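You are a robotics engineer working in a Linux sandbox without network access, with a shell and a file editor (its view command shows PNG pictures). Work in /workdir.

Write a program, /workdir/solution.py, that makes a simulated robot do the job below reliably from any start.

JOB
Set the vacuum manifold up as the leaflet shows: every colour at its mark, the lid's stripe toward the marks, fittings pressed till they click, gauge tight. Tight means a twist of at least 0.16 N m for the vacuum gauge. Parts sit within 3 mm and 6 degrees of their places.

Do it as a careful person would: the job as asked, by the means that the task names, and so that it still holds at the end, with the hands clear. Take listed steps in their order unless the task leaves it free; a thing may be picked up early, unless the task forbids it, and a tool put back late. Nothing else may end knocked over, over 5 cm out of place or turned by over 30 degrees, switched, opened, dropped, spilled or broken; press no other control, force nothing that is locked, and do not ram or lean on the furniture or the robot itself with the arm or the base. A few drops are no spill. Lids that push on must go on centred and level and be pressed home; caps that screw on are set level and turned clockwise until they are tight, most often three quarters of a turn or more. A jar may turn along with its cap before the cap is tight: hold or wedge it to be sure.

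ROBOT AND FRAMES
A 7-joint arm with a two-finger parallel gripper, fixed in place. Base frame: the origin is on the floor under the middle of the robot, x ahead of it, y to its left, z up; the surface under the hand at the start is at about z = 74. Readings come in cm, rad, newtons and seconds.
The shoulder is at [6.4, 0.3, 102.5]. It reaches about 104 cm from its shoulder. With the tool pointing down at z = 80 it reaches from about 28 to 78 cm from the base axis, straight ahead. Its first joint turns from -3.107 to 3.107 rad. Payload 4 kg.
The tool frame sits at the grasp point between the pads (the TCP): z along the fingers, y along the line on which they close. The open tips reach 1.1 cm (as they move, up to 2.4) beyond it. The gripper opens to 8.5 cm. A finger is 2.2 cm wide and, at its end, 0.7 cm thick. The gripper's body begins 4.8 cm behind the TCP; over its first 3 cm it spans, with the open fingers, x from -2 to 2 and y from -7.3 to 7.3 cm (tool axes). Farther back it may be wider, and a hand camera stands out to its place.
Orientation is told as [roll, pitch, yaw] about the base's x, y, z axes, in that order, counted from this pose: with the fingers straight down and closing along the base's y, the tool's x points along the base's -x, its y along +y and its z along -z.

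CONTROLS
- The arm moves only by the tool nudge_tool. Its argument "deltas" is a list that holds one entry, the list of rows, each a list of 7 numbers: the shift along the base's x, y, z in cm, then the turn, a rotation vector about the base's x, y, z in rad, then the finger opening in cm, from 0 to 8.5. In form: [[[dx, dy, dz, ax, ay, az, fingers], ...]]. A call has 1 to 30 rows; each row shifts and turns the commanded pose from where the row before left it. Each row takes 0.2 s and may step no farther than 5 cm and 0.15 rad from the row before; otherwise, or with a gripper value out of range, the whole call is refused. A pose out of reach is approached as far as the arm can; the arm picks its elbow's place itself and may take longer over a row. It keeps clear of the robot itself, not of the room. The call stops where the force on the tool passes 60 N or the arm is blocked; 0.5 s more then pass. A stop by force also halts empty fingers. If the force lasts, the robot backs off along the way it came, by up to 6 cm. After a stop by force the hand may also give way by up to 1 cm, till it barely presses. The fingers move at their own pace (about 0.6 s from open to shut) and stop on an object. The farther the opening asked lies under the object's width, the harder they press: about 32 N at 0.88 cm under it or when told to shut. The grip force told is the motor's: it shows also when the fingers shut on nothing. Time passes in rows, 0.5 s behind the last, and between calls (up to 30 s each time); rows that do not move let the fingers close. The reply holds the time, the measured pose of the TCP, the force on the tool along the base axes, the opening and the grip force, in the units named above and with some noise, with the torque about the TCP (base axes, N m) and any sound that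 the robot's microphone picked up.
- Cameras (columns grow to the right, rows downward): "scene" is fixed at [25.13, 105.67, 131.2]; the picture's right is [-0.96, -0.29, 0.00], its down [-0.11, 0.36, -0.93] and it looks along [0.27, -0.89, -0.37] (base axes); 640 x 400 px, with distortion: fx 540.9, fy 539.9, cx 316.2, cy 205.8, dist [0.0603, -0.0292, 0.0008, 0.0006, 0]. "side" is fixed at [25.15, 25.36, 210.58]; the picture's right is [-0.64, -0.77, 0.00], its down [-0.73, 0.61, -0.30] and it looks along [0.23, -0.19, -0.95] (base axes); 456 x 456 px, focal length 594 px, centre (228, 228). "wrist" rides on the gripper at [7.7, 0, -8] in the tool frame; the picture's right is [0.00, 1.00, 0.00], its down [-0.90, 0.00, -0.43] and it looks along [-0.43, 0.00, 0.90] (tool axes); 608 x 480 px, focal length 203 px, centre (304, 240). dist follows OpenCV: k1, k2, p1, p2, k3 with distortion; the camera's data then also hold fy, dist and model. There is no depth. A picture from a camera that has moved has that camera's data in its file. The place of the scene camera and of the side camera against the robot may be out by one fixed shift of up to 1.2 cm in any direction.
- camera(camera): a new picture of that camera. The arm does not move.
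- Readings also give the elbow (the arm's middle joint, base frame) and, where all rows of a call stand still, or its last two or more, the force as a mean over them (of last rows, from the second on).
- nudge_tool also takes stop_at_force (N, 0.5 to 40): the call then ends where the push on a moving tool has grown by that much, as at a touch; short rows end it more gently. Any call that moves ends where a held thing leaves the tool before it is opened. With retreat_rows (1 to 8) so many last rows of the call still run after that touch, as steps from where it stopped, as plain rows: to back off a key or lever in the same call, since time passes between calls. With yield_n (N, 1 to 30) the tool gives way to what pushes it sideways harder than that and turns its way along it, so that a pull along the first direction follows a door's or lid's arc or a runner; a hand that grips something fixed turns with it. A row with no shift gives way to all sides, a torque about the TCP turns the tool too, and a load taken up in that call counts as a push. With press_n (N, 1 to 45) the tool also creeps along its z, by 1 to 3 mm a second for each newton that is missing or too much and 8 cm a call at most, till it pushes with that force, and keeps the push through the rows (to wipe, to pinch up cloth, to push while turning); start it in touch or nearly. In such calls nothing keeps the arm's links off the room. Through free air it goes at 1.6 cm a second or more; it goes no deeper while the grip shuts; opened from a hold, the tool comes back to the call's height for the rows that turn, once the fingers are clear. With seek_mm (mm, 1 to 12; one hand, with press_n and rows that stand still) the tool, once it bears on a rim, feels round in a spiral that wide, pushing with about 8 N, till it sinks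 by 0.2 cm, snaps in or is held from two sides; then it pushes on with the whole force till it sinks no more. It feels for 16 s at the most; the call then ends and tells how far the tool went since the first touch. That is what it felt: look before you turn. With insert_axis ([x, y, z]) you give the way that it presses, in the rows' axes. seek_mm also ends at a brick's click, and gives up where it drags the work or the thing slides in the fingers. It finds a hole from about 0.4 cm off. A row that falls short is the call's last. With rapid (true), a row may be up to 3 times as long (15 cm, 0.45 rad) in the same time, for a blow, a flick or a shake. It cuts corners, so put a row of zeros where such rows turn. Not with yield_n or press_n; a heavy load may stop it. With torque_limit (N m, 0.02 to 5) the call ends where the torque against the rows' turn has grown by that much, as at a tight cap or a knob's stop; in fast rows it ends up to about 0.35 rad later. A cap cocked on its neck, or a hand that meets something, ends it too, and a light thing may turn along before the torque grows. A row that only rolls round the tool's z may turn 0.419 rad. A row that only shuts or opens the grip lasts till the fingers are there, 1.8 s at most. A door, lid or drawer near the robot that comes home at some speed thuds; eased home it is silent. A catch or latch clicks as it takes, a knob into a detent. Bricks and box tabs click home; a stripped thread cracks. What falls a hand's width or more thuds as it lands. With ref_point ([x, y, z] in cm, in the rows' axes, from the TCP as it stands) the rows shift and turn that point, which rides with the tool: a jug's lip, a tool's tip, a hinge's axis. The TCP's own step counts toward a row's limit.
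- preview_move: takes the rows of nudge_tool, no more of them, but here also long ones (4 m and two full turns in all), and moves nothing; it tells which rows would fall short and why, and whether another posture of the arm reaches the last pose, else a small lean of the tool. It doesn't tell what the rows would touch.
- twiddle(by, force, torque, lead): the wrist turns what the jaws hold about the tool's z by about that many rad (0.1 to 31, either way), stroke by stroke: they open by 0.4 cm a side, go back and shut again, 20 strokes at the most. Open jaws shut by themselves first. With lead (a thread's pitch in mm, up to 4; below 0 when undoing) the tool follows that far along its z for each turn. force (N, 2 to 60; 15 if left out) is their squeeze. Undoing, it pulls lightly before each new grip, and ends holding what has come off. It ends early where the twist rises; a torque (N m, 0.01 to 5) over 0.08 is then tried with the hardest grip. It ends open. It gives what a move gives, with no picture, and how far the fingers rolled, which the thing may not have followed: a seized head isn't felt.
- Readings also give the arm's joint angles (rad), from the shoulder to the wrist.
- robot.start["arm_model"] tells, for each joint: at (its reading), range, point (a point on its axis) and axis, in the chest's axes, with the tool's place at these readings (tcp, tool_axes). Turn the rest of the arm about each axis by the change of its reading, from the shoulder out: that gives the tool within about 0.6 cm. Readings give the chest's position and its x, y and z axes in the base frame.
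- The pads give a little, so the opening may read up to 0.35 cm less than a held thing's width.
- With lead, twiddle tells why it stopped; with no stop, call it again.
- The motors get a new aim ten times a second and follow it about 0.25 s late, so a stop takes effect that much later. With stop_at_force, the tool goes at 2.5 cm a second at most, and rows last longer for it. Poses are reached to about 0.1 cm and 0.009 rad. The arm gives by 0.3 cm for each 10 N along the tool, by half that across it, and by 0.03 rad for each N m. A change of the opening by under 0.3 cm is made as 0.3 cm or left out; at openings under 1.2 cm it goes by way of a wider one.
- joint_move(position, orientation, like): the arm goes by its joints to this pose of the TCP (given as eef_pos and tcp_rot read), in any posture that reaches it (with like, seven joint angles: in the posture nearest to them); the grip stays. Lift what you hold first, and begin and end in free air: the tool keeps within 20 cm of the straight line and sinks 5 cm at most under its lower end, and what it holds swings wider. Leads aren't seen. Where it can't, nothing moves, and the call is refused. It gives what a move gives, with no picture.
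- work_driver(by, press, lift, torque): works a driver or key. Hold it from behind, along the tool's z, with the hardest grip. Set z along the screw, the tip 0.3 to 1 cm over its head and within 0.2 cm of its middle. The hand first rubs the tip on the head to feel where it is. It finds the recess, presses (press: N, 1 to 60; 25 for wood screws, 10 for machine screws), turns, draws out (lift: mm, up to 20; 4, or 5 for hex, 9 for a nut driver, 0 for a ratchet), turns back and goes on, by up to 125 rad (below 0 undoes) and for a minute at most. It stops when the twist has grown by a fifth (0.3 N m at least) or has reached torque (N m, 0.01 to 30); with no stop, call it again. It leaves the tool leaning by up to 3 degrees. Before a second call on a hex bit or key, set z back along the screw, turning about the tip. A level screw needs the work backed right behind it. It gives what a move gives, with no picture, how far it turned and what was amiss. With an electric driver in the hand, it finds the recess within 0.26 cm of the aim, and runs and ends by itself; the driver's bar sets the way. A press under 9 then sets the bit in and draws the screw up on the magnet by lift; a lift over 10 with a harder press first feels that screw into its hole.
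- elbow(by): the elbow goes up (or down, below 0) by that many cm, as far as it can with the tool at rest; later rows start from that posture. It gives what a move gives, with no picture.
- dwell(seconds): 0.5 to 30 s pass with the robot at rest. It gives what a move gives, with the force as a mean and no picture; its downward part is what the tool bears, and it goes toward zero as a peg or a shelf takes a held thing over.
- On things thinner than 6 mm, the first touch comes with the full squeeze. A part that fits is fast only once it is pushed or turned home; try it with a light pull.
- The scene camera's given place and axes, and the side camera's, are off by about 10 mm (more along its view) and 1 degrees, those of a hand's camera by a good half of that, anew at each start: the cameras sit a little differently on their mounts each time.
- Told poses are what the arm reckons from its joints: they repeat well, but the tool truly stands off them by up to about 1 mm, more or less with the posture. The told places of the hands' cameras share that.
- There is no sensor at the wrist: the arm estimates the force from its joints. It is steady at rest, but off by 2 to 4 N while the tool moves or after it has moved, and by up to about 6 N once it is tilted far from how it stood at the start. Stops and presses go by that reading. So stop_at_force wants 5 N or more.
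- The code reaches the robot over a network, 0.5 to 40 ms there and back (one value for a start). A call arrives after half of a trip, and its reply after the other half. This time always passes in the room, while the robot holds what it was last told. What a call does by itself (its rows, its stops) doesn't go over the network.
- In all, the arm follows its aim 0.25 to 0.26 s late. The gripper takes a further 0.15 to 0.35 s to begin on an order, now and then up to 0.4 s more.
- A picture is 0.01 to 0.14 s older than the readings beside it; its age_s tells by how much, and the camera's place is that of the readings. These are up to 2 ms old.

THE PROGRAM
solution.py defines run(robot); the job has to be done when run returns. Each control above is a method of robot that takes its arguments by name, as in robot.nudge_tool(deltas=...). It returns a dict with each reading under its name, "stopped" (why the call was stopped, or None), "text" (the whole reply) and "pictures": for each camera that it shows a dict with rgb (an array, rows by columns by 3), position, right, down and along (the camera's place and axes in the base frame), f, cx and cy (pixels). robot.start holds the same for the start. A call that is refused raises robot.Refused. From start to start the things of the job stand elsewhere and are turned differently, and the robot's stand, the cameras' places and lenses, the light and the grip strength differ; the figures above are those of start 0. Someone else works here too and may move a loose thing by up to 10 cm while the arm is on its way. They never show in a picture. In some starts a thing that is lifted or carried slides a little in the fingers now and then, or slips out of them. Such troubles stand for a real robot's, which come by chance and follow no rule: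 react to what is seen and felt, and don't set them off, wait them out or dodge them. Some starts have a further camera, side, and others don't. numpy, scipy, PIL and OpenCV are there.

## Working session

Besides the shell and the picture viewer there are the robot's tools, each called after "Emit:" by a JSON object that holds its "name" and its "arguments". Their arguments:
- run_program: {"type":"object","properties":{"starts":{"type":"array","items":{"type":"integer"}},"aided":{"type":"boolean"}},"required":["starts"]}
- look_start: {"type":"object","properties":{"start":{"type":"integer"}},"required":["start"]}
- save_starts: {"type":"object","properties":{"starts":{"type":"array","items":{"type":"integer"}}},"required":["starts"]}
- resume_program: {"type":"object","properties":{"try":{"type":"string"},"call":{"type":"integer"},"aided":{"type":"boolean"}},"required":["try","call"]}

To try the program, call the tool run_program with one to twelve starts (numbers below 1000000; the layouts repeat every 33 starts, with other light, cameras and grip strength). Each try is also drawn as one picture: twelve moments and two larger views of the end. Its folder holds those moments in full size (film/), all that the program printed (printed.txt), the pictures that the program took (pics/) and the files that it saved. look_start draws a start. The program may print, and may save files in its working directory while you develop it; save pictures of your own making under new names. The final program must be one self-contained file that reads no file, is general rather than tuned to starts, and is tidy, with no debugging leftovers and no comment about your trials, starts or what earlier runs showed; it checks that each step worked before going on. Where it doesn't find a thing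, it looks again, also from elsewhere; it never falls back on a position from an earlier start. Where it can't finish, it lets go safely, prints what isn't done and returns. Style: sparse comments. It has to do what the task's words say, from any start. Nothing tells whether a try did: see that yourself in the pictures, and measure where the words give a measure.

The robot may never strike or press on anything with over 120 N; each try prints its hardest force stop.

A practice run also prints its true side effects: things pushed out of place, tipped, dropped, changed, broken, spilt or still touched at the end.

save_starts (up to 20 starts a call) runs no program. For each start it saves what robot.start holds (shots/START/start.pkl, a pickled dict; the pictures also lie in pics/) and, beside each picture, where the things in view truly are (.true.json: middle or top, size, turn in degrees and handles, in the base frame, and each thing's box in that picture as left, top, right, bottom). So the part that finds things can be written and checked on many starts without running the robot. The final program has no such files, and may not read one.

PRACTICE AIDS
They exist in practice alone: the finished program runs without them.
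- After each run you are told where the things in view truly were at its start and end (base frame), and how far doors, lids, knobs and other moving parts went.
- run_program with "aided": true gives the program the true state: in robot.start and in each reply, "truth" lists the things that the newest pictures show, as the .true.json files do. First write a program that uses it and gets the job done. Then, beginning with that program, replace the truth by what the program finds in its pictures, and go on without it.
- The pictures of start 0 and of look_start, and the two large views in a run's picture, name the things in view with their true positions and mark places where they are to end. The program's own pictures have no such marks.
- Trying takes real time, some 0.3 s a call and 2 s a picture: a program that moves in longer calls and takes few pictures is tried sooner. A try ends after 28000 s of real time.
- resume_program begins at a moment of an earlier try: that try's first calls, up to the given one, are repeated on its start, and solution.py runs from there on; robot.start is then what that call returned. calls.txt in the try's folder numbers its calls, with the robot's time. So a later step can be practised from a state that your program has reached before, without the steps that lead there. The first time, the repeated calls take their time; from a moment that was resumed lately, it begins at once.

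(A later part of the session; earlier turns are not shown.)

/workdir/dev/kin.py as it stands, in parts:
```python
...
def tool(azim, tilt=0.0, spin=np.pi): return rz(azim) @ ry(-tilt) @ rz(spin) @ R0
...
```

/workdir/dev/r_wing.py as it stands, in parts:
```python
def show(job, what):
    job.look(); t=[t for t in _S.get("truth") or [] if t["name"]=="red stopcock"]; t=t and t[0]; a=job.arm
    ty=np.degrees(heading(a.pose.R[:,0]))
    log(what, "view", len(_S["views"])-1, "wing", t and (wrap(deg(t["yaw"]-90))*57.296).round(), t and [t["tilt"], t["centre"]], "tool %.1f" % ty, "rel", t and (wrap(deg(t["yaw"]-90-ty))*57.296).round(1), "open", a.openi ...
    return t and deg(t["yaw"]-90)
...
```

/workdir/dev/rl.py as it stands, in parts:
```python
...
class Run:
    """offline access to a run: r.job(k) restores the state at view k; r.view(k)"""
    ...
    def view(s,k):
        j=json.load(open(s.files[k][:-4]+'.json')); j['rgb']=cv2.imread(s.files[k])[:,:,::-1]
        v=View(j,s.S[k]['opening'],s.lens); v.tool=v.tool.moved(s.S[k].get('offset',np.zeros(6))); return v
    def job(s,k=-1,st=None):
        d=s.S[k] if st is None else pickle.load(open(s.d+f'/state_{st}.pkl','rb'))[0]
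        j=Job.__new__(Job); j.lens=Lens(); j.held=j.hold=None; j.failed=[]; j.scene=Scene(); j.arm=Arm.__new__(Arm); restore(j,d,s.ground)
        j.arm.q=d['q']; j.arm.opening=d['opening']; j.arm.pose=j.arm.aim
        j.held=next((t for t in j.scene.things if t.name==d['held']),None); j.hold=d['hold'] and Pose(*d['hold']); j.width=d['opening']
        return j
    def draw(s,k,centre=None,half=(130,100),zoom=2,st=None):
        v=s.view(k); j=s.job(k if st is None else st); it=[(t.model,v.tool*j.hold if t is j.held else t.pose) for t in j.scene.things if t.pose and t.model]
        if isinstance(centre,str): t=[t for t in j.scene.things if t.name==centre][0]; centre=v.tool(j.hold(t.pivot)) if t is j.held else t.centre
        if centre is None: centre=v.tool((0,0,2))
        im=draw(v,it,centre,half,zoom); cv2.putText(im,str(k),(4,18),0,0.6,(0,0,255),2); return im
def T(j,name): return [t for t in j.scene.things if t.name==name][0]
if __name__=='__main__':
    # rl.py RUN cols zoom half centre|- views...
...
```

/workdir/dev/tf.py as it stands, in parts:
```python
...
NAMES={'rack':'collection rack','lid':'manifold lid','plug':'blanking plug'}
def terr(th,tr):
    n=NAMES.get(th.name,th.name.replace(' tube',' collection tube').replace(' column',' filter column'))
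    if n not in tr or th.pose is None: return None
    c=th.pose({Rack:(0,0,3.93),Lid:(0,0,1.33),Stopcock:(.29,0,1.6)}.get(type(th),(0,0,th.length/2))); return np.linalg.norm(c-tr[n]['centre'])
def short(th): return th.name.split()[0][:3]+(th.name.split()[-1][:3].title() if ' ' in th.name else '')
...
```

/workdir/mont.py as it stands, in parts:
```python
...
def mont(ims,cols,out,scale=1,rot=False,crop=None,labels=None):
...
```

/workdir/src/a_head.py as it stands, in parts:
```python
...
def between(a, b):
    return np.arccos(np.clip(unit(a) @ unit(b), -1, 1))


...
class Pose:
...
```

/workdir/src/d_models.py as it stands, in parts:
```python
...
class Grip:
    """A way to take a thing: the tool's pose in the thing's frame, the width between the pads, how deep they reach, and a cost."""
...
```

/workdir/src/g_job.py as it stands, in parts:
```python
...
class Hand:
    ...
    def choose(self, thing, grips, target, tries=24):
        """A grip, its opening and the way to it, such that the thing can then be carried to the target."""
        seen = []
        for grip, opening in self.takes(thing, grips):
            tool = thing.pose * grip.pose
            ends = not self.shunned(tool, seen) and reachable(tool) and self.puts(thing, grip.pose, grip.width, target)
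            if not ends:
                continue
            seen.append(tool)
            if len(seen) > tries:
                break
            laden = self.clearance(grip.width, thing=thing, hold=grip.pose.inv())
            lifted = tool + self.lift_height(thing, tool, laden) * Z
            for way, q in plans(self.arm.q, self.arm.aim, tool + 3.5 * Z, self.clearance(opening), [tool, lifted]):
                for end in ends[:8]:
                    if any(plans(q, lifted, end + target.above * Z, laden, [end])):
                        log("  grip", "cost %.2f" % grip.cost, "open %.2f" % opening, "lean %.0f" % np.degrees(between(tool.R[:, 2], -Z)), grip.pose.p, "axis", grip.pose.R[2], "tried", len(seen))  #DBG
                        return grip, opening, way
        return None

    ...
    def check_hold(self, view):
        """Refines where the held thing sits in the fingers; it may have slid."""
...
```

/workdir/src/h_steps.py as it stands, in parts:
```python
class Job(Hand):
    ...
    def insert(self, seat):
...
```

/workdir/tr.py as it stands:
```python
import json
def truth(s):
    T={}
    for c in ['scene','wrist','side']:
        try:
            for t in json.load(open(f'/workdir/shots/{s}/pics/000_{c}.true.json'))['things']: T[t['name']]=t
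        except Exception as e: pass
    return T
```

View /workdir/v/a.png

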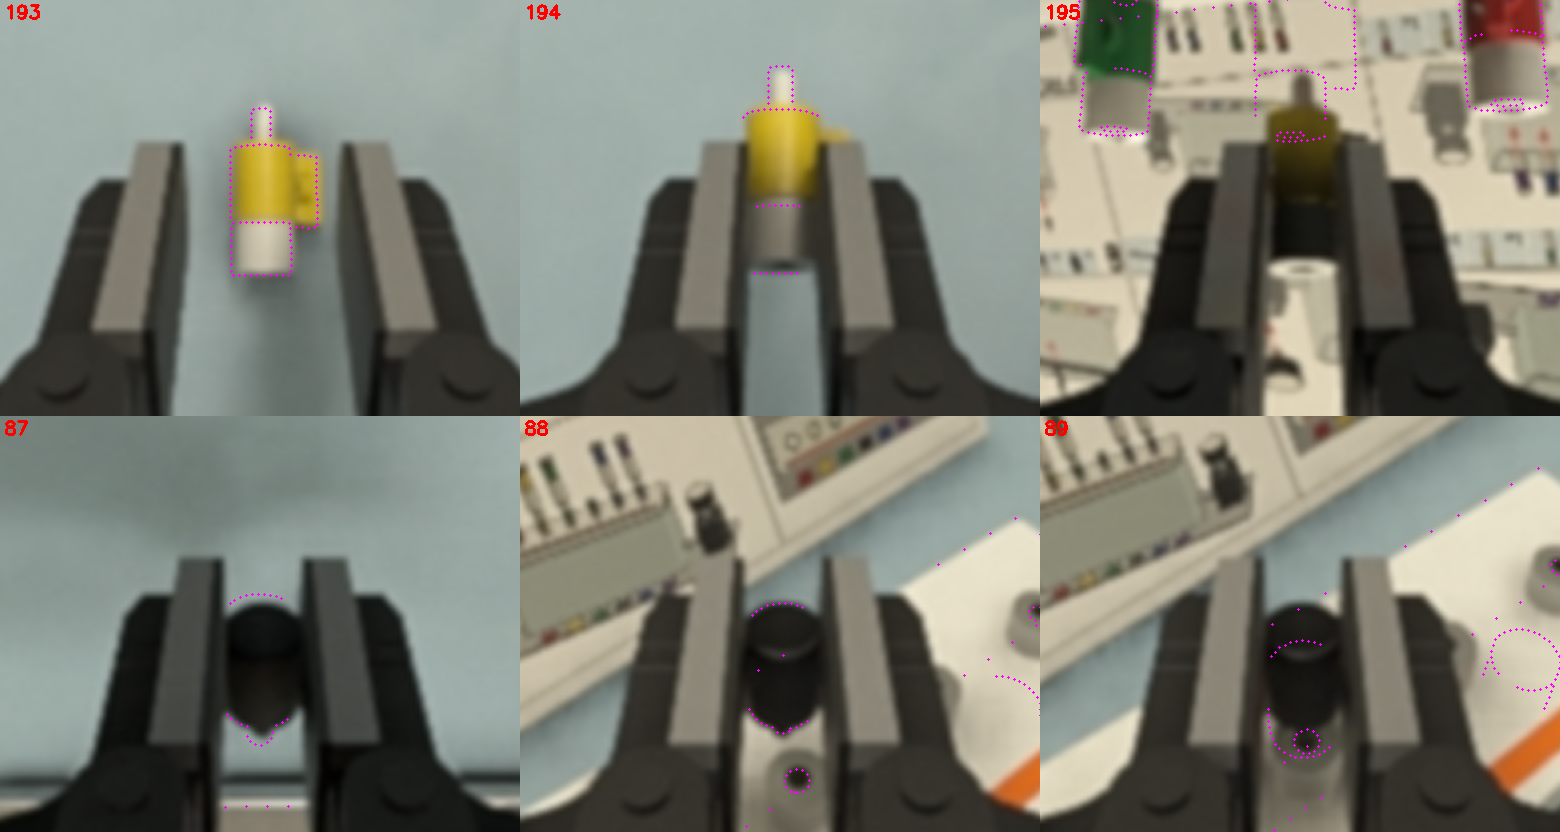

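```bash
cd /workdir/dev; cat > t6.py <<'E'
from rl import *
from tf import NAMES,short
def tname(n): return NAMES.get(n,n.replace(' tube',' collection tube').replace(' column',' filter column'))
def tru(d,n):
    return next((t for t in (d.get('truth') or []) if t['name']==tname(n)),None)
if __name__=='__main__':
  for run in sys.argv[1:]:
    r=Run(run); print(run)
    for k,d in enumerate(r.S):
        if d['held'] and k+1<len(r.S) and ('stopcock' in d['held'] or 'plug' in d['held'] or 'column' in d['held']):
            t=tru(d,d['held'])
            if not t: continue
            j=r.job(k); th=j.held; v=r.view(k); tool=v.tool
            before=j.hold
            j.arm.pose=tool; j.grip=Grip(Z,Z,X,1,1,0); j.width=th.width if j.hold.R[2,2]>-0.98 or not isinstance(th,Column) else 1.9
            import io,contextlib
            with contextlib.redirect_stdout(io.StringIO()):
                try: j.check_hold(v)
                except Setback: pass
            p=tool*j.hold; c=p({Stopcock:(.29,0,1.6)}.get(type(th),(0,0,th.length/2)))
            e=(np.array(t['centre'])-c)
            print(k,short(th),'lean %.0f'%np.degrees(between(j.hold.R[:,2],-Z)),'%+.0f'%np.sign(j.hold.R[0,2]),'tilt est %.0f true %s'%(np.degrees(between(p.R[:,2],Z)),t['tilt']),'err world',e,'tool',e@tool.R)
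E
python3 t6.py 032_start4 | head -70
```

```text
032_start4
78 redSto lean 45 -1 tilt est 90 true 90 err world [-0.11  0.07  0.01] tool [ 0.08 -0.09  0.06]
79 redSto lean 45 -1 tilt est 0 true 1 err world [ 0.06 -0.08 -0.05] tool [ 0.05 -0.1   0.02]
87 plu lean 80 +1 tilt est 86 true 90 err world [-0.29 -0.08  0.24] tool [ 0.26 -0.09 -0.27]
88 plu lean 77 +1 tilt est 3 true 4 err world [-0.21  0.22  0.32] tool [ 0.26 -0.05 -0.35]
89 plu lean 77 +1 tilt est 0 true 8 err world [-0.15  0.19  0.33] tool [ 0.27 -0.07 -0.3 ]
159 greSto lean 35 -1 tilt est 90 true 90 err world [ 0.03  0.01 -0.05] tool [-0.04 -0.03  0.03]
160 greSto lean 35 -1 tilt est 0 true 1 err world [-0.07  0.01 -0.02] tool [ 0.06 -0.02 -0.02]
161 greSto lean 35 -1 tilt est 0 true 1 err world [-0.07 -0.   -0.  ] tool [ 0.05 -0.03 -0.04]
172 bluSto lean 45 +1 tilt est 89 true 90 err world [-0.05  0.05  0.02] tool [ 0.04  0.02 -0.06]
173 bluSto lean 45 +1 tilt est 0 true 1 err world [-0.09  0.11 -0.06] tool [-0.11 -0.1  -0.03]
187 greCol lean 89 +1 tilt est 88 true 86 err world [ 0.06 -0.06  0.15] tool [ 0.03 -0.07 -0.15]
194 yelSto lean 45 -1 tilt est 91 true 81 err world [-0.03  0.02 -0.19] tool [-0.12 -0.01  0.16]
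195 yelSto lean 45 -1 tilt est 0 true 10 err world [ 0.11  0.07 -0.  ] tool [-0.06  0.1   0.06]
206 greCol lean 44 +1 tilt est 87 true 88 err world [ 0.07 -0.05 -0.02] tool [ 0.02 -0.08  0.01]
207 greCol lean 45 +1 tilt est 0 true 1 err world [-0.08  0.08 -0.02] tool [-0.02 -0.11 -0.  ]
309 redCol lean 36 -1 tilt est 92 true 88 err world [-0.02  0.05  0.13] tool [ 0.08  0.03 -0.11]
310 redCol lean 36 -1 tilt est 0 true 4 err world [-0.03 -0.12 -0.03] tool [ 0.04 -0.12  0.01]
314 redCol lean 1 +1 tilt est 3 true 5 err world [ 0.14  0.1  -0.05] tool [ 0.17 -0.02  0.06]
315 redCol lean 1 +1 tilt est 0 true 4 err world [ 0.07  0.12 -0.03] tool [ 0.14 -0.04  0.04]
321 redCol lean 100 -1 tilt est 96 true 88 err world [-0.11 -0.06  0.08] tool [-0.12 -0.06 -0.08]
325 redCol lean 35 -1 tilt est 90 true 88 err world [-0.03  0.02 -0.03] tool [-0.03  0.04  0.  ]
326 redCol lean 35 -1 tilt est 0 true 2 err world [-0.   -0.05 -0.01] tool [ 0.01 -0.05  0.01]
327 redCol lean 35 -1 tilt est 0 true 2 err world [ 0.02 -0.13 -0.06] tool [ 0.01 -0.13  0.06]
331 redCol lean 2 +1 tilt est 6 true 3 err world [-0.22 -0.13  0.01] tool [ 0.26 -0.   -0.03]
332 redCol lean 2 +1 tilt est 0 true 4 err world [ 0.23 -0.02 -0.  ] tool [ 0.23 -0.04  0.01]
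365 redCol lean 68 -1 tilt est 98 true 97 err world [0.   0.01 0.03] tool [ 0.02  0.02 -0.02]
366 redCol lean 68 -1 tilt est 0 true 1 err world [-0.05 -0.06  0.01] tool [ 0.01  0.04 -0.07]
372 redCol lean 34 -1 tilt est 99 true 88 err world [-0.08  0.26  0.12] tool [-0.01 -0.02 -0.3 ]
373 redCol lean 34 -1 tilt est 0 true 11 err world [-0.24  0.04  0.17] tool [ 0.1   0.05 -0.27]
374 redCol lean 34 -1 tilt est 0 true 11 err world [-0.15 -0.06  0.23] tool [-0.   -0.05 -0.28]
378 redCol lean 3 +1 tilt est 6 true 6 err world [0.07 0.04 0.  ] tool [ 0.06 -0.06 -0.  ]
379 redCol lean 5 +1 tilt est 2 true 2 err world [0.18 0.18 0.08] tool [ 0.25 -0.07 -0.06]
380 redCol lean 6 +1 tilt est 1 true 2 err world [0.14 0.16 0.07] tool [ 0.21 -0.07 -0.06]
381 redCol lean 7 +1 tilt est 1 true 2 err world [0.12 0.13 0.12] tool [ 0.18 -0.05 -0.1 ]
382 redCol lean 7 +1 tilt est 0 true 3 err world [0.12 0.15 0.08] tool [ 0.19 -0.06 -0.06]
```

```bash
cd /workdir/dev; python3 t6.py 032_start{2,9,12,15,22} | awk '/032/ || ($8<=20 && $8>=0)' | sed -E 's/err world \[[^]]*\] //' | cut -c1-100
```

```text
032_start2
82 yelSto lean 89 +1 tilt est 0 true 2 tool [-0.07  0.02 -0.02]
100 plu lean 53 +1 tilt est 0 true 4 tool [ 0.03  0.08 -0.  ]
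111 redSto lean 35 -1 tilt est 0 true 1 tool [ 0.04 -0.07 -0.07]
112 redSto lean 35 -1 tilt est 0 true 1 tool [ 0.07 -0.11 -0.03]
125 greSto lean 60 +1 tilt est 0 true 1 tool [-0.05 -0.01  0.02]
134 bluSto lean 89 +1 tilt est 0 true 2 tool [-0.02  0.08 -0.06]
142 yelCol lean 1 +1 tilt est 1 true 0 tool [-0.05  0.05 -0.04]
143 yelCol lean 1 +1 tilt est 1 true 1 tool [ 0.09  0.01 -0.07]
144 yelCol lean 2 +1 tilt est 1 true 2 tool [ 0.05  0.01 -0.08]
149 redCol lean 68 +1 tilt est 0 true 0 tool [-0.05  0.12  0.05]
153 redCol lean 0 +1 tilt est 5 true 8 tool [ 0.18  0.04 -0.01]
154 redCol lean 0 +1 tilt est 0 true 3 tool [ 0.16  0.07 -0.12]
159 greCol lean 25 -1 tilt est 0 true 0 tool [ 0.    0.01 -0.11]
163 greCol lean 1 +1 tilt est 1 true 1 tool [ 0.11 -0.02 -0.01]
164 greCol lean 2 +1 tilt est 0 true 2 tool [ 0.06  0.12 -0.04]
032_start9
79 bluSto lean 60 +1 tilt est 0 true 1 tool [-0.1   0.05  0.05]
98 plu lean 35 -1 tilt est 0 true 6 tool [ 0.12 -0.06  0.  ]
99 plu lean 35 -1 tilt est 0 true 6 tool [ 0.05 -0.08 -0.06]
113 yelSto lean 45 -1 tilt est 0 true 1 tool [0.06 0.03 0.07]
129 redSto lean 35 -1 tilt est 0 true 1 tool [ 0.04  0.02 -0.02]
157 greSto lean 25 -1 tilt est 0 true 3 tool [0.03 0.02 0.  ]
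158 greSto lean 25 -1 tilt est 0 true 3 tool [ 0.1   0.01 -0.05]
198 yelCol lean 35 -1 tilt est 10 true 0 tool [ 0.2  -0.   -0.01]
199 yelCol lean 35 -1 tilt est 0 true 10 tool [0.25 0.06 0.  ]
203 yelCol lean 2 +1 tilt est 2 true 0 tool [ 0.07 -0.03  0.06]
204 yelCol lean 2 +1 tilt est 0 true 2 tool [0.16 0.   0.02]
205 yelCol lean 3 +1 tilt est 1 true 2 tool [0.2  0.09 0.02]
213 greCol lean 36 -1 tilt est 9 true 2 tool [0.05 0.04 0.14]
214 greCol lean 36 -1 tilt est 0 true 7 tool [0.05 0.06 0.16]
218 greCol lean 3 +1 tilt est 7 true 5 tool [ 0.19 -0.01 -0.06]
219 greCol lean 4 +1 tilt est 0 true 3 tool [ 0.18  0.01 -0.06]
220 greCol lean 4 +1 tilt est 1 true 3 tool [0.21 0.   0.  ]
231 redCol lean 35 -1 tilt est 0 true 12 tool [ 0.04 -0.   -0.19]
235 redCol lean 2 +1 tilt est 4 true 5 tool [ 0.1  -0.    0.01]
236 redCol lean 3 +1 tilt est 1 true 3 tool [0.14 0.04 0.01]
032_start12
85 bluSto lean 60 +1 tilt est 0 true 1 tool [ 0.07 -0.02 -0.01]
97 greSto lean 27 -1 tilt est 0 true 1 tool [ 0.14 -0.01 -0.08]
106 plu lean 17 -1 tilt est 1 true 2 tool [-0.04 -0.02 -0.16]
114 redSto lean 60 +1 tilt est 0 true 3 tool [-0.05  0.04 -0.02]
170 yelSto lean 68 +1 tilt est 0 true 1 tool [-0.05  0.08 -0.02]
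179 redCol lean 60 +1 tilt est 0 true 2 tool [-0.04 -0.01 -0.18]
183 redCol lean 3 +1 tilt est 8 true 1 tool [ 0.28  0.02 -0.12]
184 redCol lean 1 +1 tilt est 1 true 7 tool [ 0.28  0.07 -0.13]
185 redCol lean 1 +1 tilt est 1 true 5 tool [ 0.28  0.04 -0.17]
194 greCol lean 44 +1 tilt est 0 true 1 tool [0.   0.04 0.05]
198 greCol lean 1 +1 tilt est 4 true 1 tool [ 0.14  0.   -0.  ]
199 greCol lean 2 +1 tilt est 1 true 4 tool [0.19 0.07 0.03]
200 greCol lean 2 +1 tilt est 0 true 4 tool [0.21 0.06 0.02]
255 yelCol lean 35 -1 tilt est 0 true 3 tool [ 0.14  0.12 -0.11]
259 yelCol lean 1 +1 tilt est 4 true 2 tool [ 0.12 -0.02 -0.08]
260 yelCol lean 2 +1 tilt est 1 true 2 tool [ 0.16  0.02 -0.03]
261 yelCol lean 3 +1 tilt est 0 true 4 tool [ 0.17  0.06 -0.04]
304 yelCol lean 53 +1 tilt est 0 true 0 tool [-0.06  0.01 -0.05]
308 yelCol lean 0 +1 tilt est 0 true 0 tool [ 0.08 -0.01 -0.01]
309 yelCol lean 1 +1 tilt est 1 true 0 tool [0.1  0.04 0.  ]
318 redCol lean 33 -1 tilt est 4 true 14 tool [-0.04  0.01 -0.21]
319 redCol lean 33 -1 tilt est 0 true 10 tool [-0.03  0.03 -0.23]
323 redCol lean 1 +1 tilt est 7 true 6 tool [ 0.2  -0.05  0.  ]
324 redCol lean 1 +1 tilt est 0 true 5 tool [ 0.24  0.04 -0.04]
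325 redCol lean 1 +1 tilt est 0 true 5 tool [ 0.25 -0.03  0.  ]
335 redCol lean 27 -1 tilt est 9 true 14 tool [-0.02 -0.02 -0.24]
336 redCol lean 27 -1 tilt est 0 true 5 tool [-0.01  0.05 -0.31]
340 redCol lean 3 +1 tilt est 3 true 1 tool [ 0.04  0.03 -0.03]
341 redCol lean 4 +1 tilt est 2 true 2 tool [ 0.11 -0.01  0.02]
342 redCol lean 5 +1 tilt est 0 true 4 tool [ 0.2  -0.01  0.01]
032_start15
128 redSto lean 25 -1 tilt est 0 true 2 tool [0.03 0.03 0.02]
129 redSto lean 25 -1 tilt est 0 true 2 tool [ 0.09 -0.01  0.03]
138 yelSto lean 45 +1 tilt est 0 true 1 tool [0.09 0.08 0.09]
156 plu lean 53 +1 tilt est 0 true 4 tool [0.1  0.09 0.11]
167 bluSto lean 25 -1 tilt est 0 true 1 tool [ 0.08  0.03 -0.05]
180 greSto lean 0 +1 tilt est 0 true 0 tool [0.06 0.07 0.11]
181 greSto lean 0 +1 tilt est 0 true 0 tool [0.07 0.03 0.04]
190 redCol lean 37 -1 tilt est 0 true 3 tool [ 0.22 -0.04 -0.16]
197 yelCol lean 35 -1 tilt est 1 true 1 tool [-0.11 -0.08  0.06]
198 yelCol lean 36 -1 tilt est 1 true 1 tool [-0.08 -0.06  0.01]
275 greCol lean 37 -1 tilt est 0 true 4 tool [ 0.12  0.05 -0.16]
276 greCol lean 37 -1 tilt est 0 true 4 tool [ 0.14 -0.03 -0.12]
032_start22
94 yelSto lean 89 +1 tilt est 0 true 1 tool [-0.07 -0.05  0.14]
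95 yelSto lean 89 +1 tilt est 0 true 1 tool [-0.04 -0.1   0.1 ]
104 plu lean 0 -1 tilt est 0 true 26 tool [ 0.02 -0.1  -0.03]
105 plu lean 0 -1 tilt est 0 true 26 tool [ 0.05 -0.09 -0.06]
166 redSto lean 53 +1 tilt est 0 true 1 tool [-0.03 -0.09 -0.05]
178 greSto lean 25 -1 tilt est 0 true 1 tool [ 0.06 -0.05 -0.06]
202 bluSto lean 35 -1 tilt est 0 true 0 tool [-0.04 -0.01  0.1 ]
203 bluSto lean 35 -1 tilt est 0 true 1 tool [-0.08  0.03  0.08]
347 greCol lean 2 +1 tilt est 2 true 0 tool [ 0.21  0.   -0.11]
348 greCol lean 2 +1 tilt est 0 true 2 tool [ 0.21 -0.13 -0.15]
349 greCol lean 2 +1 tilt est 0 true 2 tool [ 0.2  -0.08 -0.17]
388 yelCol lean 25 -1 tilt est 0 true 1 tool [ 0.04 -0.02 -0.04]
392 yelCol lean 2 +1 tilt est 2 true 0 tool [ 0.13 -0.03 -0.08]
393 yelCol lean 3 +1 tilt est 1 true 2 tool [ 0.13 -0.17 -0.11]
394 yelCol lean 3 +1 tilt est 0 true 3 tool [ 0.13 -0.16 -0.11]
531 redCol lean 45 +1 tilt est 0 true 0 tool [-0.01 -0.03  0.  ]
532 redCol lean 45 +1 tilt est 0 true 0 tool [ 0.02 -0.09  0.03]
536 redCol lean 3 +1 tilt est 3 true 2 tool [ 0.11 -0.09 -0.1 ]
```

```bash
cd /workdir; sed -n '673,700p;790,878p' runs/032_start4/log.txt | grep -v "  look\|refit [lp][ia][dr]" | cut -c1-190
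```

```text
 923  1639 green column trouble 0.2
 927  1644   refit green column 0.65 384 [-0.01 -0.02 -0.26]
 927  1644   at [48.29 17.84 74.33] [-0.49 -0.87  0.05] yaw -28.5 merit 0.65 seat [61.14 10.   87.87]
 927  1644   grip cost 0.79 open 3.30 lean 42 [0.74 1.87 4.85] axis [ 0.71 -0.   -0.71] tried 1
 931  1650   last look 0.53 137 aside 0.22, all 0.56 [-0.01 -0.02  0.21]
 934  1654   at grip [ 0.   -0.01 -0.08] [0.7 0.  0.6] None
 935  1655   shut 1.44 of 1.50 31.8 [ 0.6 -0.6  0.4] None
 938  1657   hold firm 0.42 80 [-0.11  0.06  0.    0.    0.01  0.   -0.    0.    0.  ] slid 0.52 [-0.11  0.01  0.15  0.    0.01  0.    0.    0.    0.  ]
 940  1663   hold firm 0.33 81 [ 0.02 -0.02 -0.    0.   -0.    0.    0.   -0.   -0.  ] slid 0.15 [-0.08 -0.01 -0.05 -0.    0.04 -0.   -0.   -0.    0.  ]
 940  1663   sight parts tray 0.78 212 [-0.03 -0.1  -0.01  0.25]
 940  1663   hover error [-0.07  0.04 -1.13  0.   -0.   -0.  ]
 942  1665   over [ 0.03 -0.02  3.  ] tilt [-0.3 -0.1] F [-0.3  1.3  0.5]
 943  1667   lowered [0.02 0.05 0.96] tilt [-0.3 -0.1] F [0.6 0.6 0.8] False
 945  1670   down [-0.02  0.02  0.15] tilt [-0.2 -0. ] F [ 1.7 -0.1  1. ] True
 949  1674 green column trouble 0.4
 954  1679   refit green column 0.48 345 [ 0.33  0.27 -0.15]
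 954  1679   searched ['green column'] missing ['green column']
1107  1903 blue column trouble 0.6
1113  1917   refit red column 0.64 189 [0.07 0.03 0.16]
1113  1917   refit blue column 0.60 266 [-0.22 -0.08 -0.52]
1113  1917   searched ['green column'] missing ['green column']
1113  1917   at [53.7  31.08 75.42] [-0.04  0.05  1.  ] yaw -44.7 merit 0.60 seat [61.09  3.4  87.87]
1113  1917   grip cost 0.00 open 3.00 lean 4 [0.   0.   7.84] axis [ 0.  0. -1.] tried 1
1117  1922   last look 0.53 89 aside 0.07, all 0.54 [-0.03 -0.01  0.01]
1120  1925   at grip [ 0.01  0.05 -0.  ] [-1.1  0.2  0.7] None
1121  1926   shut 1.89 of 1.90 31.7 [-1.1  0.1  0.9] None
1124  1928   hold firm 0.42 107 [-0.01  0.01  0.   -0.   -0.   -0.    0.    0.    0.  ] slid 0.42 [ 0.    0.02  0.13 -0.    0.    0.   -0.    0.    0.  ]
1126  1932   hold firm 0.42 106 [-0.01 -0.01  0.   -0.    0.   -0.    0.   -0.    0.  ] slid 0.42 [-0.01 -0.01  0.03  0.    0.    0.    0.   -0.    0.  ]
1126  1932   sight tank 0.52 104 [ 0.02  0.02 -0.   -0.05]
1126  1932   sight lid 0.68 322 [-0.04  0.1   0.01 -0.09]
1126  1932   hover error [-0.21 -0.16 -1.17 -0.    0.01  0.  ]
1128  1933   hold firm 0.42 107 [-0. -0.  0. -0. -0. -0.  0.  0.  0.] slid 0.42 [ 0.01  0.01  0.05  0.    0.    0.   -0.    0.    0.  ]
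1128  1933   sight tank 0.53 107 [ 0.01  0.    0.   -0.07]
1128  1933   sight lid 0.67 327 [-0.02 -0.   -0.    0.02]
1128  1933   hover error [ 0.    0.05 -0.03 -0.   -0.    0.  ]
1130  1935   over [-0.06 -0.05  1.16] tilt [-0.1  0.4] F [-0.4 -0.4 -0.8]
1131  1937   tap [-0.04 -0.04  0.83] tilt [-0.1  0.4] F [-0.3 -0.2  0.5] True
1134  1940   tap [ 0.13 -0.04  0.84] tilt [-0.1  0.4] F [-0.1  0.3  1.1] True
1137  1944   tap [-0.13  0.1   0.82] tilt [-0.1  0.2] F [-0.8  1.1  1.9] True
1140  1948   tap [0.08 0.15 0.85] tilt [-0.1  0.4] F [-0.3  0.9  1.8] True
1143  1952   tap [-0.2  -0.    0.85] tilt [-0.1  0.4] F [-1.4  0.7  1.2] True
1146  1956   tap [0.23 0.03 0.83] tilt [-0.1  0.4] F [-1.2  0.6  0.6] True
1149  1960   tap [ 0.06 -0.15  0.83] tilt [-0.1  0.4] F [-1.2  0.2  0.6] True
1152  1964   tap [ 0.01 -0.01  0.84] tilt [-0.1  0.4] F [-1.1 -0.4  0.8] True
1155  1968   tap [ 0.28 -0.08  0.84] tilt [-0.1  0.4] F [-0.3 -0.3  0.7] True
1158  1973   tap [-0.24  0.09  0.06] tilt [0.4 0.1] F [-0.2  0.1  1.2] True
1159  1975   push 15 {} {'stopped': None}
1159  1975   pressed 15 [-0.35  0.14  0.04] tilt [0.  0.1] F [-1.8 -0.3 14.8]
1160  1977   push 24 {} {'stopped': None}
1160  1977   pressed 24 [-0.57  0.2   0.04] tilt [-0.7  0.1] F [-0.9  0.5 25. ]
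1161  1979   push 30 {} {'stopped': None}
1161  1979   pressed 30 [-0.7   0.23 -0.06] tilt [-1.   0.2] F [ 0.7  0.3 29.2]
1162  1981   push 36 {} {'stopped': None}
1162  1981   pressed 36 [-0.84  0.25 -1.31] tilt [-1.   0.2] F [ 1.4  1.5 29. ]
1163  1983   push 3 {} {'stopped': None}
1163  1983   eased [-0.33  0.11 -1.29] tilt [0.1 0.2] F [2.  0.6 2.7]
1164  1984   HEARD thud
1167  1987 blue column trouble 0.8
1176  1998   refit blue column 0.00 355 [-0.35 -0.09  0.27]
1176  1998   searched ['green column', 'blue column'] missing ['green column']
1180  2008   refit blue column 0.63 361 [-0.08  0.1  -0.06]
1180  2008   searched ['green column'] missing ['green column']
1180  2008   at [72.64 -8.76 74.9 ] [ 0.06  1.   -0.01] yaw -3.3 merit 0.63 seat [61.02  3.5  87.87]
1180  2008   grip cost 2.31 open 1.85 lean 19 [-1.   -1.87  1.82] axis [-0.98  0.    0.21] tried 1
1185  2032   last look 0.46 74 aside 0.15, all 0.63 [-0.   -0.04 -0.01]
1187  2036   at grip [-0.12  0.03  0.  ] [-1.   0.3  0.8] None
1188  2037   shut 1.47 of 1.50 31.8 [-0.9  0.3  0.8] None
1191  2039   hold firm 0.43 41 [-0.06  0.   -0.    0.   -0.    0.    0.   -0.    0.  ] slid 0.37 [-0.23 -0.02  0.01  0.    0.09  0.    0.   -0.    0.  ]
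1198  2051 blue column trouble 1.0
1203  2057   refit blue column 0.66 392 [-0.41 -0.24 -0.16]
1203  2057   searched ['green column'] missing ['green column']
1203  2057   at [47.93 -8.14 74.71] [-0.52  0.86  0.01] yaw 31.3 merit 0.66 seat [61.02  3.5  87.87]
1203  2057   grip cost 0.73 open 2.60 lean 64 [-0.32 -1.36  5.45] axis [-0.42  0.   -0.91] tried 1
1207  2062   last look 0.55 141 aside 0.05, all 0.63 [ 0.02 -0.01  0.01]
1210  2066   at grip [-0.01  0.03 -0.07] [2.3 2.2 0.2] None
1211  2067   shut 1.44 of 1.50 31.5 [2.3 2.5 0.2] None
1214  2069   hold firm 0.36 76 [ 0.09  0.01  0.01 -0.   -0.    0.    0.    0.   -0.  ] slid 0.43 [ 0.12  0.02  0.14 -0.    0.21 -0.   -0.    0.   -0.  ]
1216  2074   hold firm 0.27 76 [-0.07 -0.03 -0.01  0.   -0.    0.   -0.   -0.    0.  ] slid 0.33 [ 0.02 -0.03 -0.12 -0.   -0.11  0.    0.   -0.   -0.  ]
1216  2074   sight parts tray 0.68 602 [ 0.03  0.09 -0.03  0.03]
1216  2074   hover error [-0.07  0.23 -1.28 -0.    0.    0.  ]
1218  2075   hold firm 0.29 78 [-0.01  0.02 -0.   -0.   -0.    0.    0.    0.    0.  ] slid 0.37 [ 0.08  0.01 -0.11 -0.   -0.1   0.    0.    0.   -0.  ]
1218  2075   sight parts tray 0.66 586 [ 0.01  0.02 -0.03 -0.01]
1218  2075   hover error [ 0.08 -0.04  0.05 -0.    0.    0.  ]
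1220  2076   over [-0.02 -0.06  3.58] tilt [-0.1 -0.2] F [-0.5 -0.2 -0.9]
1221  2079   lowered [-0.01 -0.01  1.39] tilt [-0.1 -0.1] F [-0.6 -0.7 -0.4] False
1223  2082   down [ 0.01 -0.11  0.32] tilt [-0. -0.] F [-1.1 -0.7  0.8] True
1227  2086 purple column trouble 0.2
```

```bash
cd /workdir/dev; cat > /tmp/a.py <<'E'
import sys; sys.path.insert(0,'/workdir/dev')
from t6 import *
ims=[]
for run,k in (('032_start12',183),('032_start22',347),('032_start12',308),('032_start9',203)):
    r=Run(run); j=r.job(k); v=r.view(k); th=j.held; t=tru(r.S[k],th.name)
    p=Pose(np.array(t['centre'])-3.5*Z)
    c=v.tool((0,0,4))
    print(run,k,t['centre'],t['tilt'],(v.tool*j.hold)((0,0,3.5)),(v.tool*j.hold).R[:,2])
    ims.append(draw(v,[],c,(32,55),6)); ims.append(draw(v,[(th.model,p)],c,(32,55),6))
mont(ims,4,'/workdir/v/a.png')
E
python3 /tmp/a.py
```

```text
032_start12 183 [52.5, 13.1, 83.8] 1 [52.45 12.88 83.73] [0.02 0.09 1.  ]
032_start22 347 [58.7, 21.3, 82.9] 0 [58.67 21.15 82.81] [-0.01 -0.    1.  ]
032_start12 308 [52.4, 13.1, 82.9] 0 [52.37 13.04 82.89] [-0. -0.  1.]
032_start9 203 [53.6, 22.0, 82.8] 0 [53.63 21.99 82.88] [0. 0. 1.]
```

View /workdir/v/a.png

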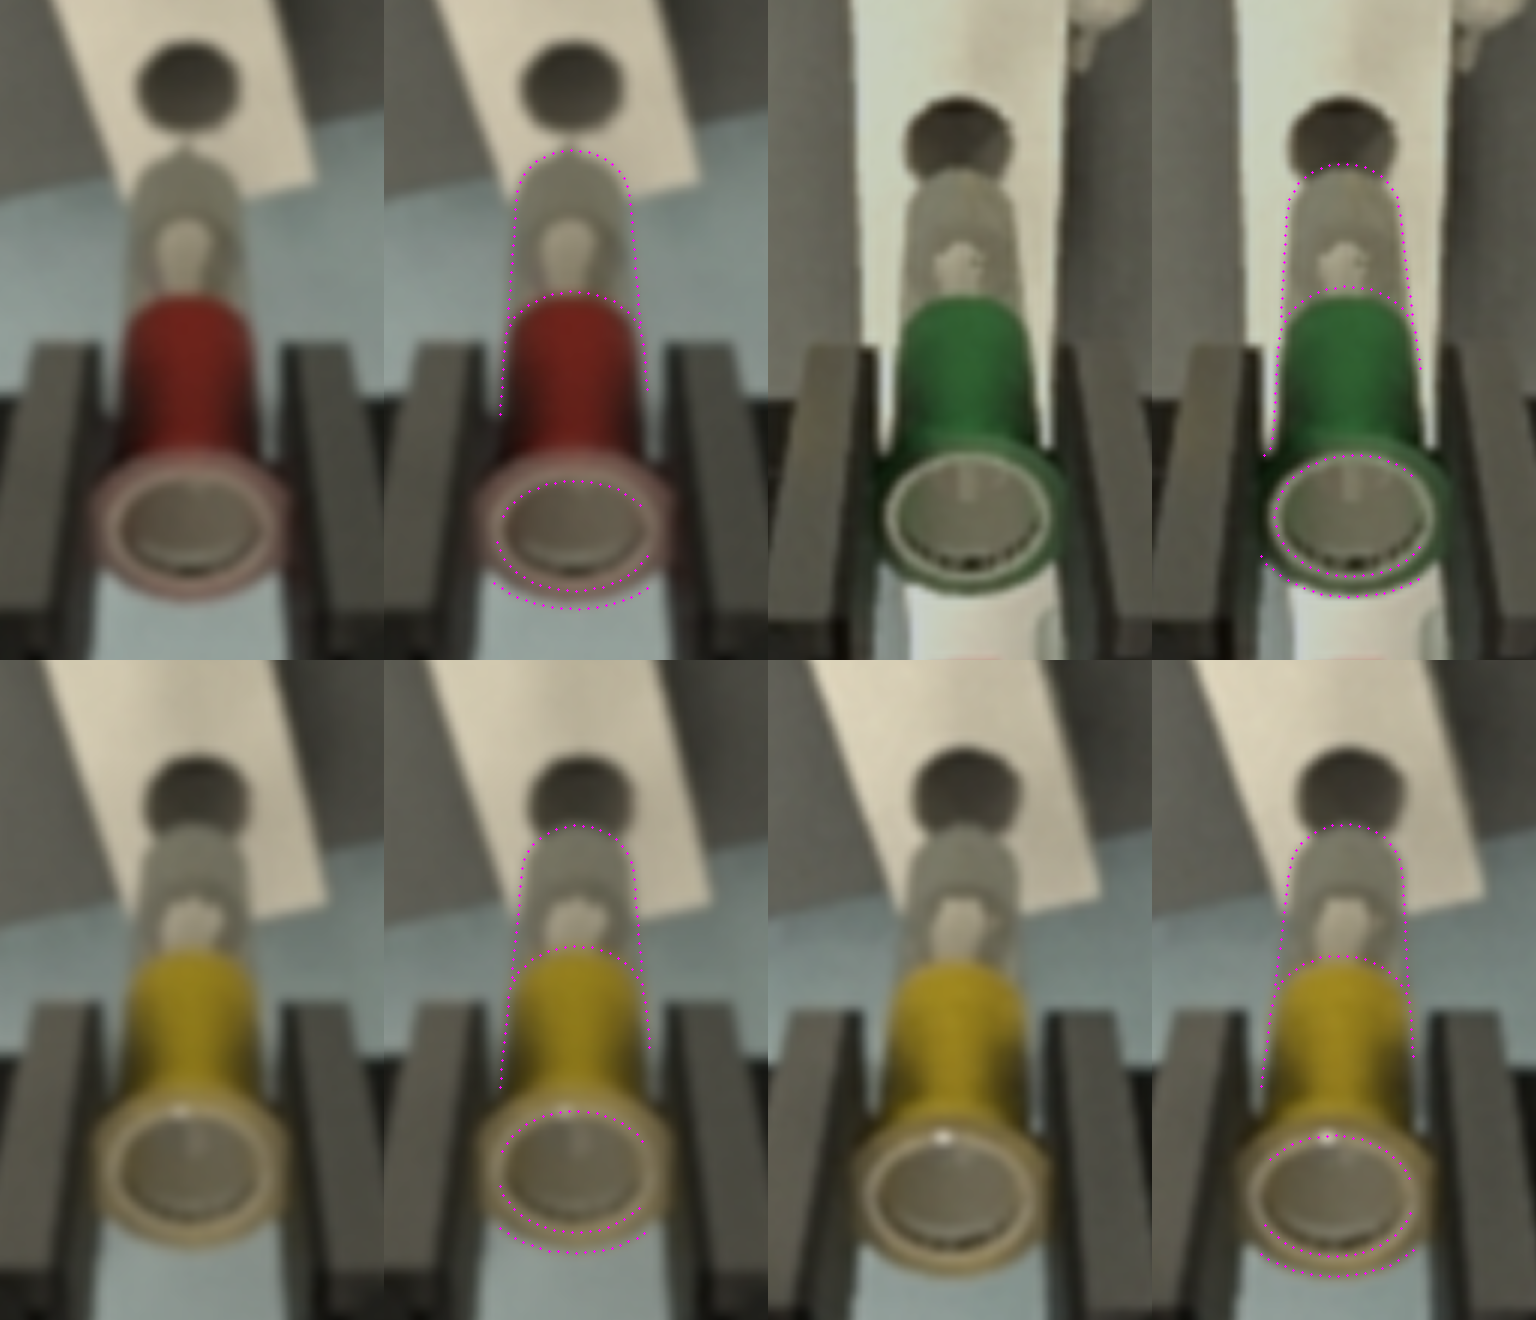

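```bash
cd /workdir/dev; cat > /tmp/a.py <<'E'
import sys; sys.path.insert(0,'/workdir/dev')
from t6 import *
ims=[]
for run,k in (('032_start9',198),('032_start9',213),('032_start4',372),('032_start12',318)):
    r=Run(run); j=r.job(k); v=r.view(k); th=j.held; t=tru(r.S[k],th.name)
    p=v.tool*j.hold
    c=p((0,0,3.2))
    print(run,k,t['centre'],t['tilt'],p((0,0,3.5)),p.R[:,2])
    ims.append(draw(v,[],c,(22,85),4.5)); ims.append(draw(v,[(th.model,p)],c,(22,85),4.5))
mont(ims,8,'/workdir/v/a.png')
E
python3 /tmp/a.py
```

```text
032_start9 198 [53.7, 22.0, 83.6] 0 [53.71 22.11 83.61] [-0.  0.  1.]
032_start9 213 [53.5, 22.1, 83.4] 2 [53.36 22.12 83.66] [-0.  0.  1.]
032_start4 372 [54.3, 29.5, 82.4] 88 [54.29 29.52 82.32] [-0.36  0.93  0.  ]
032_start12 318 [52.4, 13.1, 83.8] 14 [52.39 13.12 83.51] [0. 0. 1.]
```

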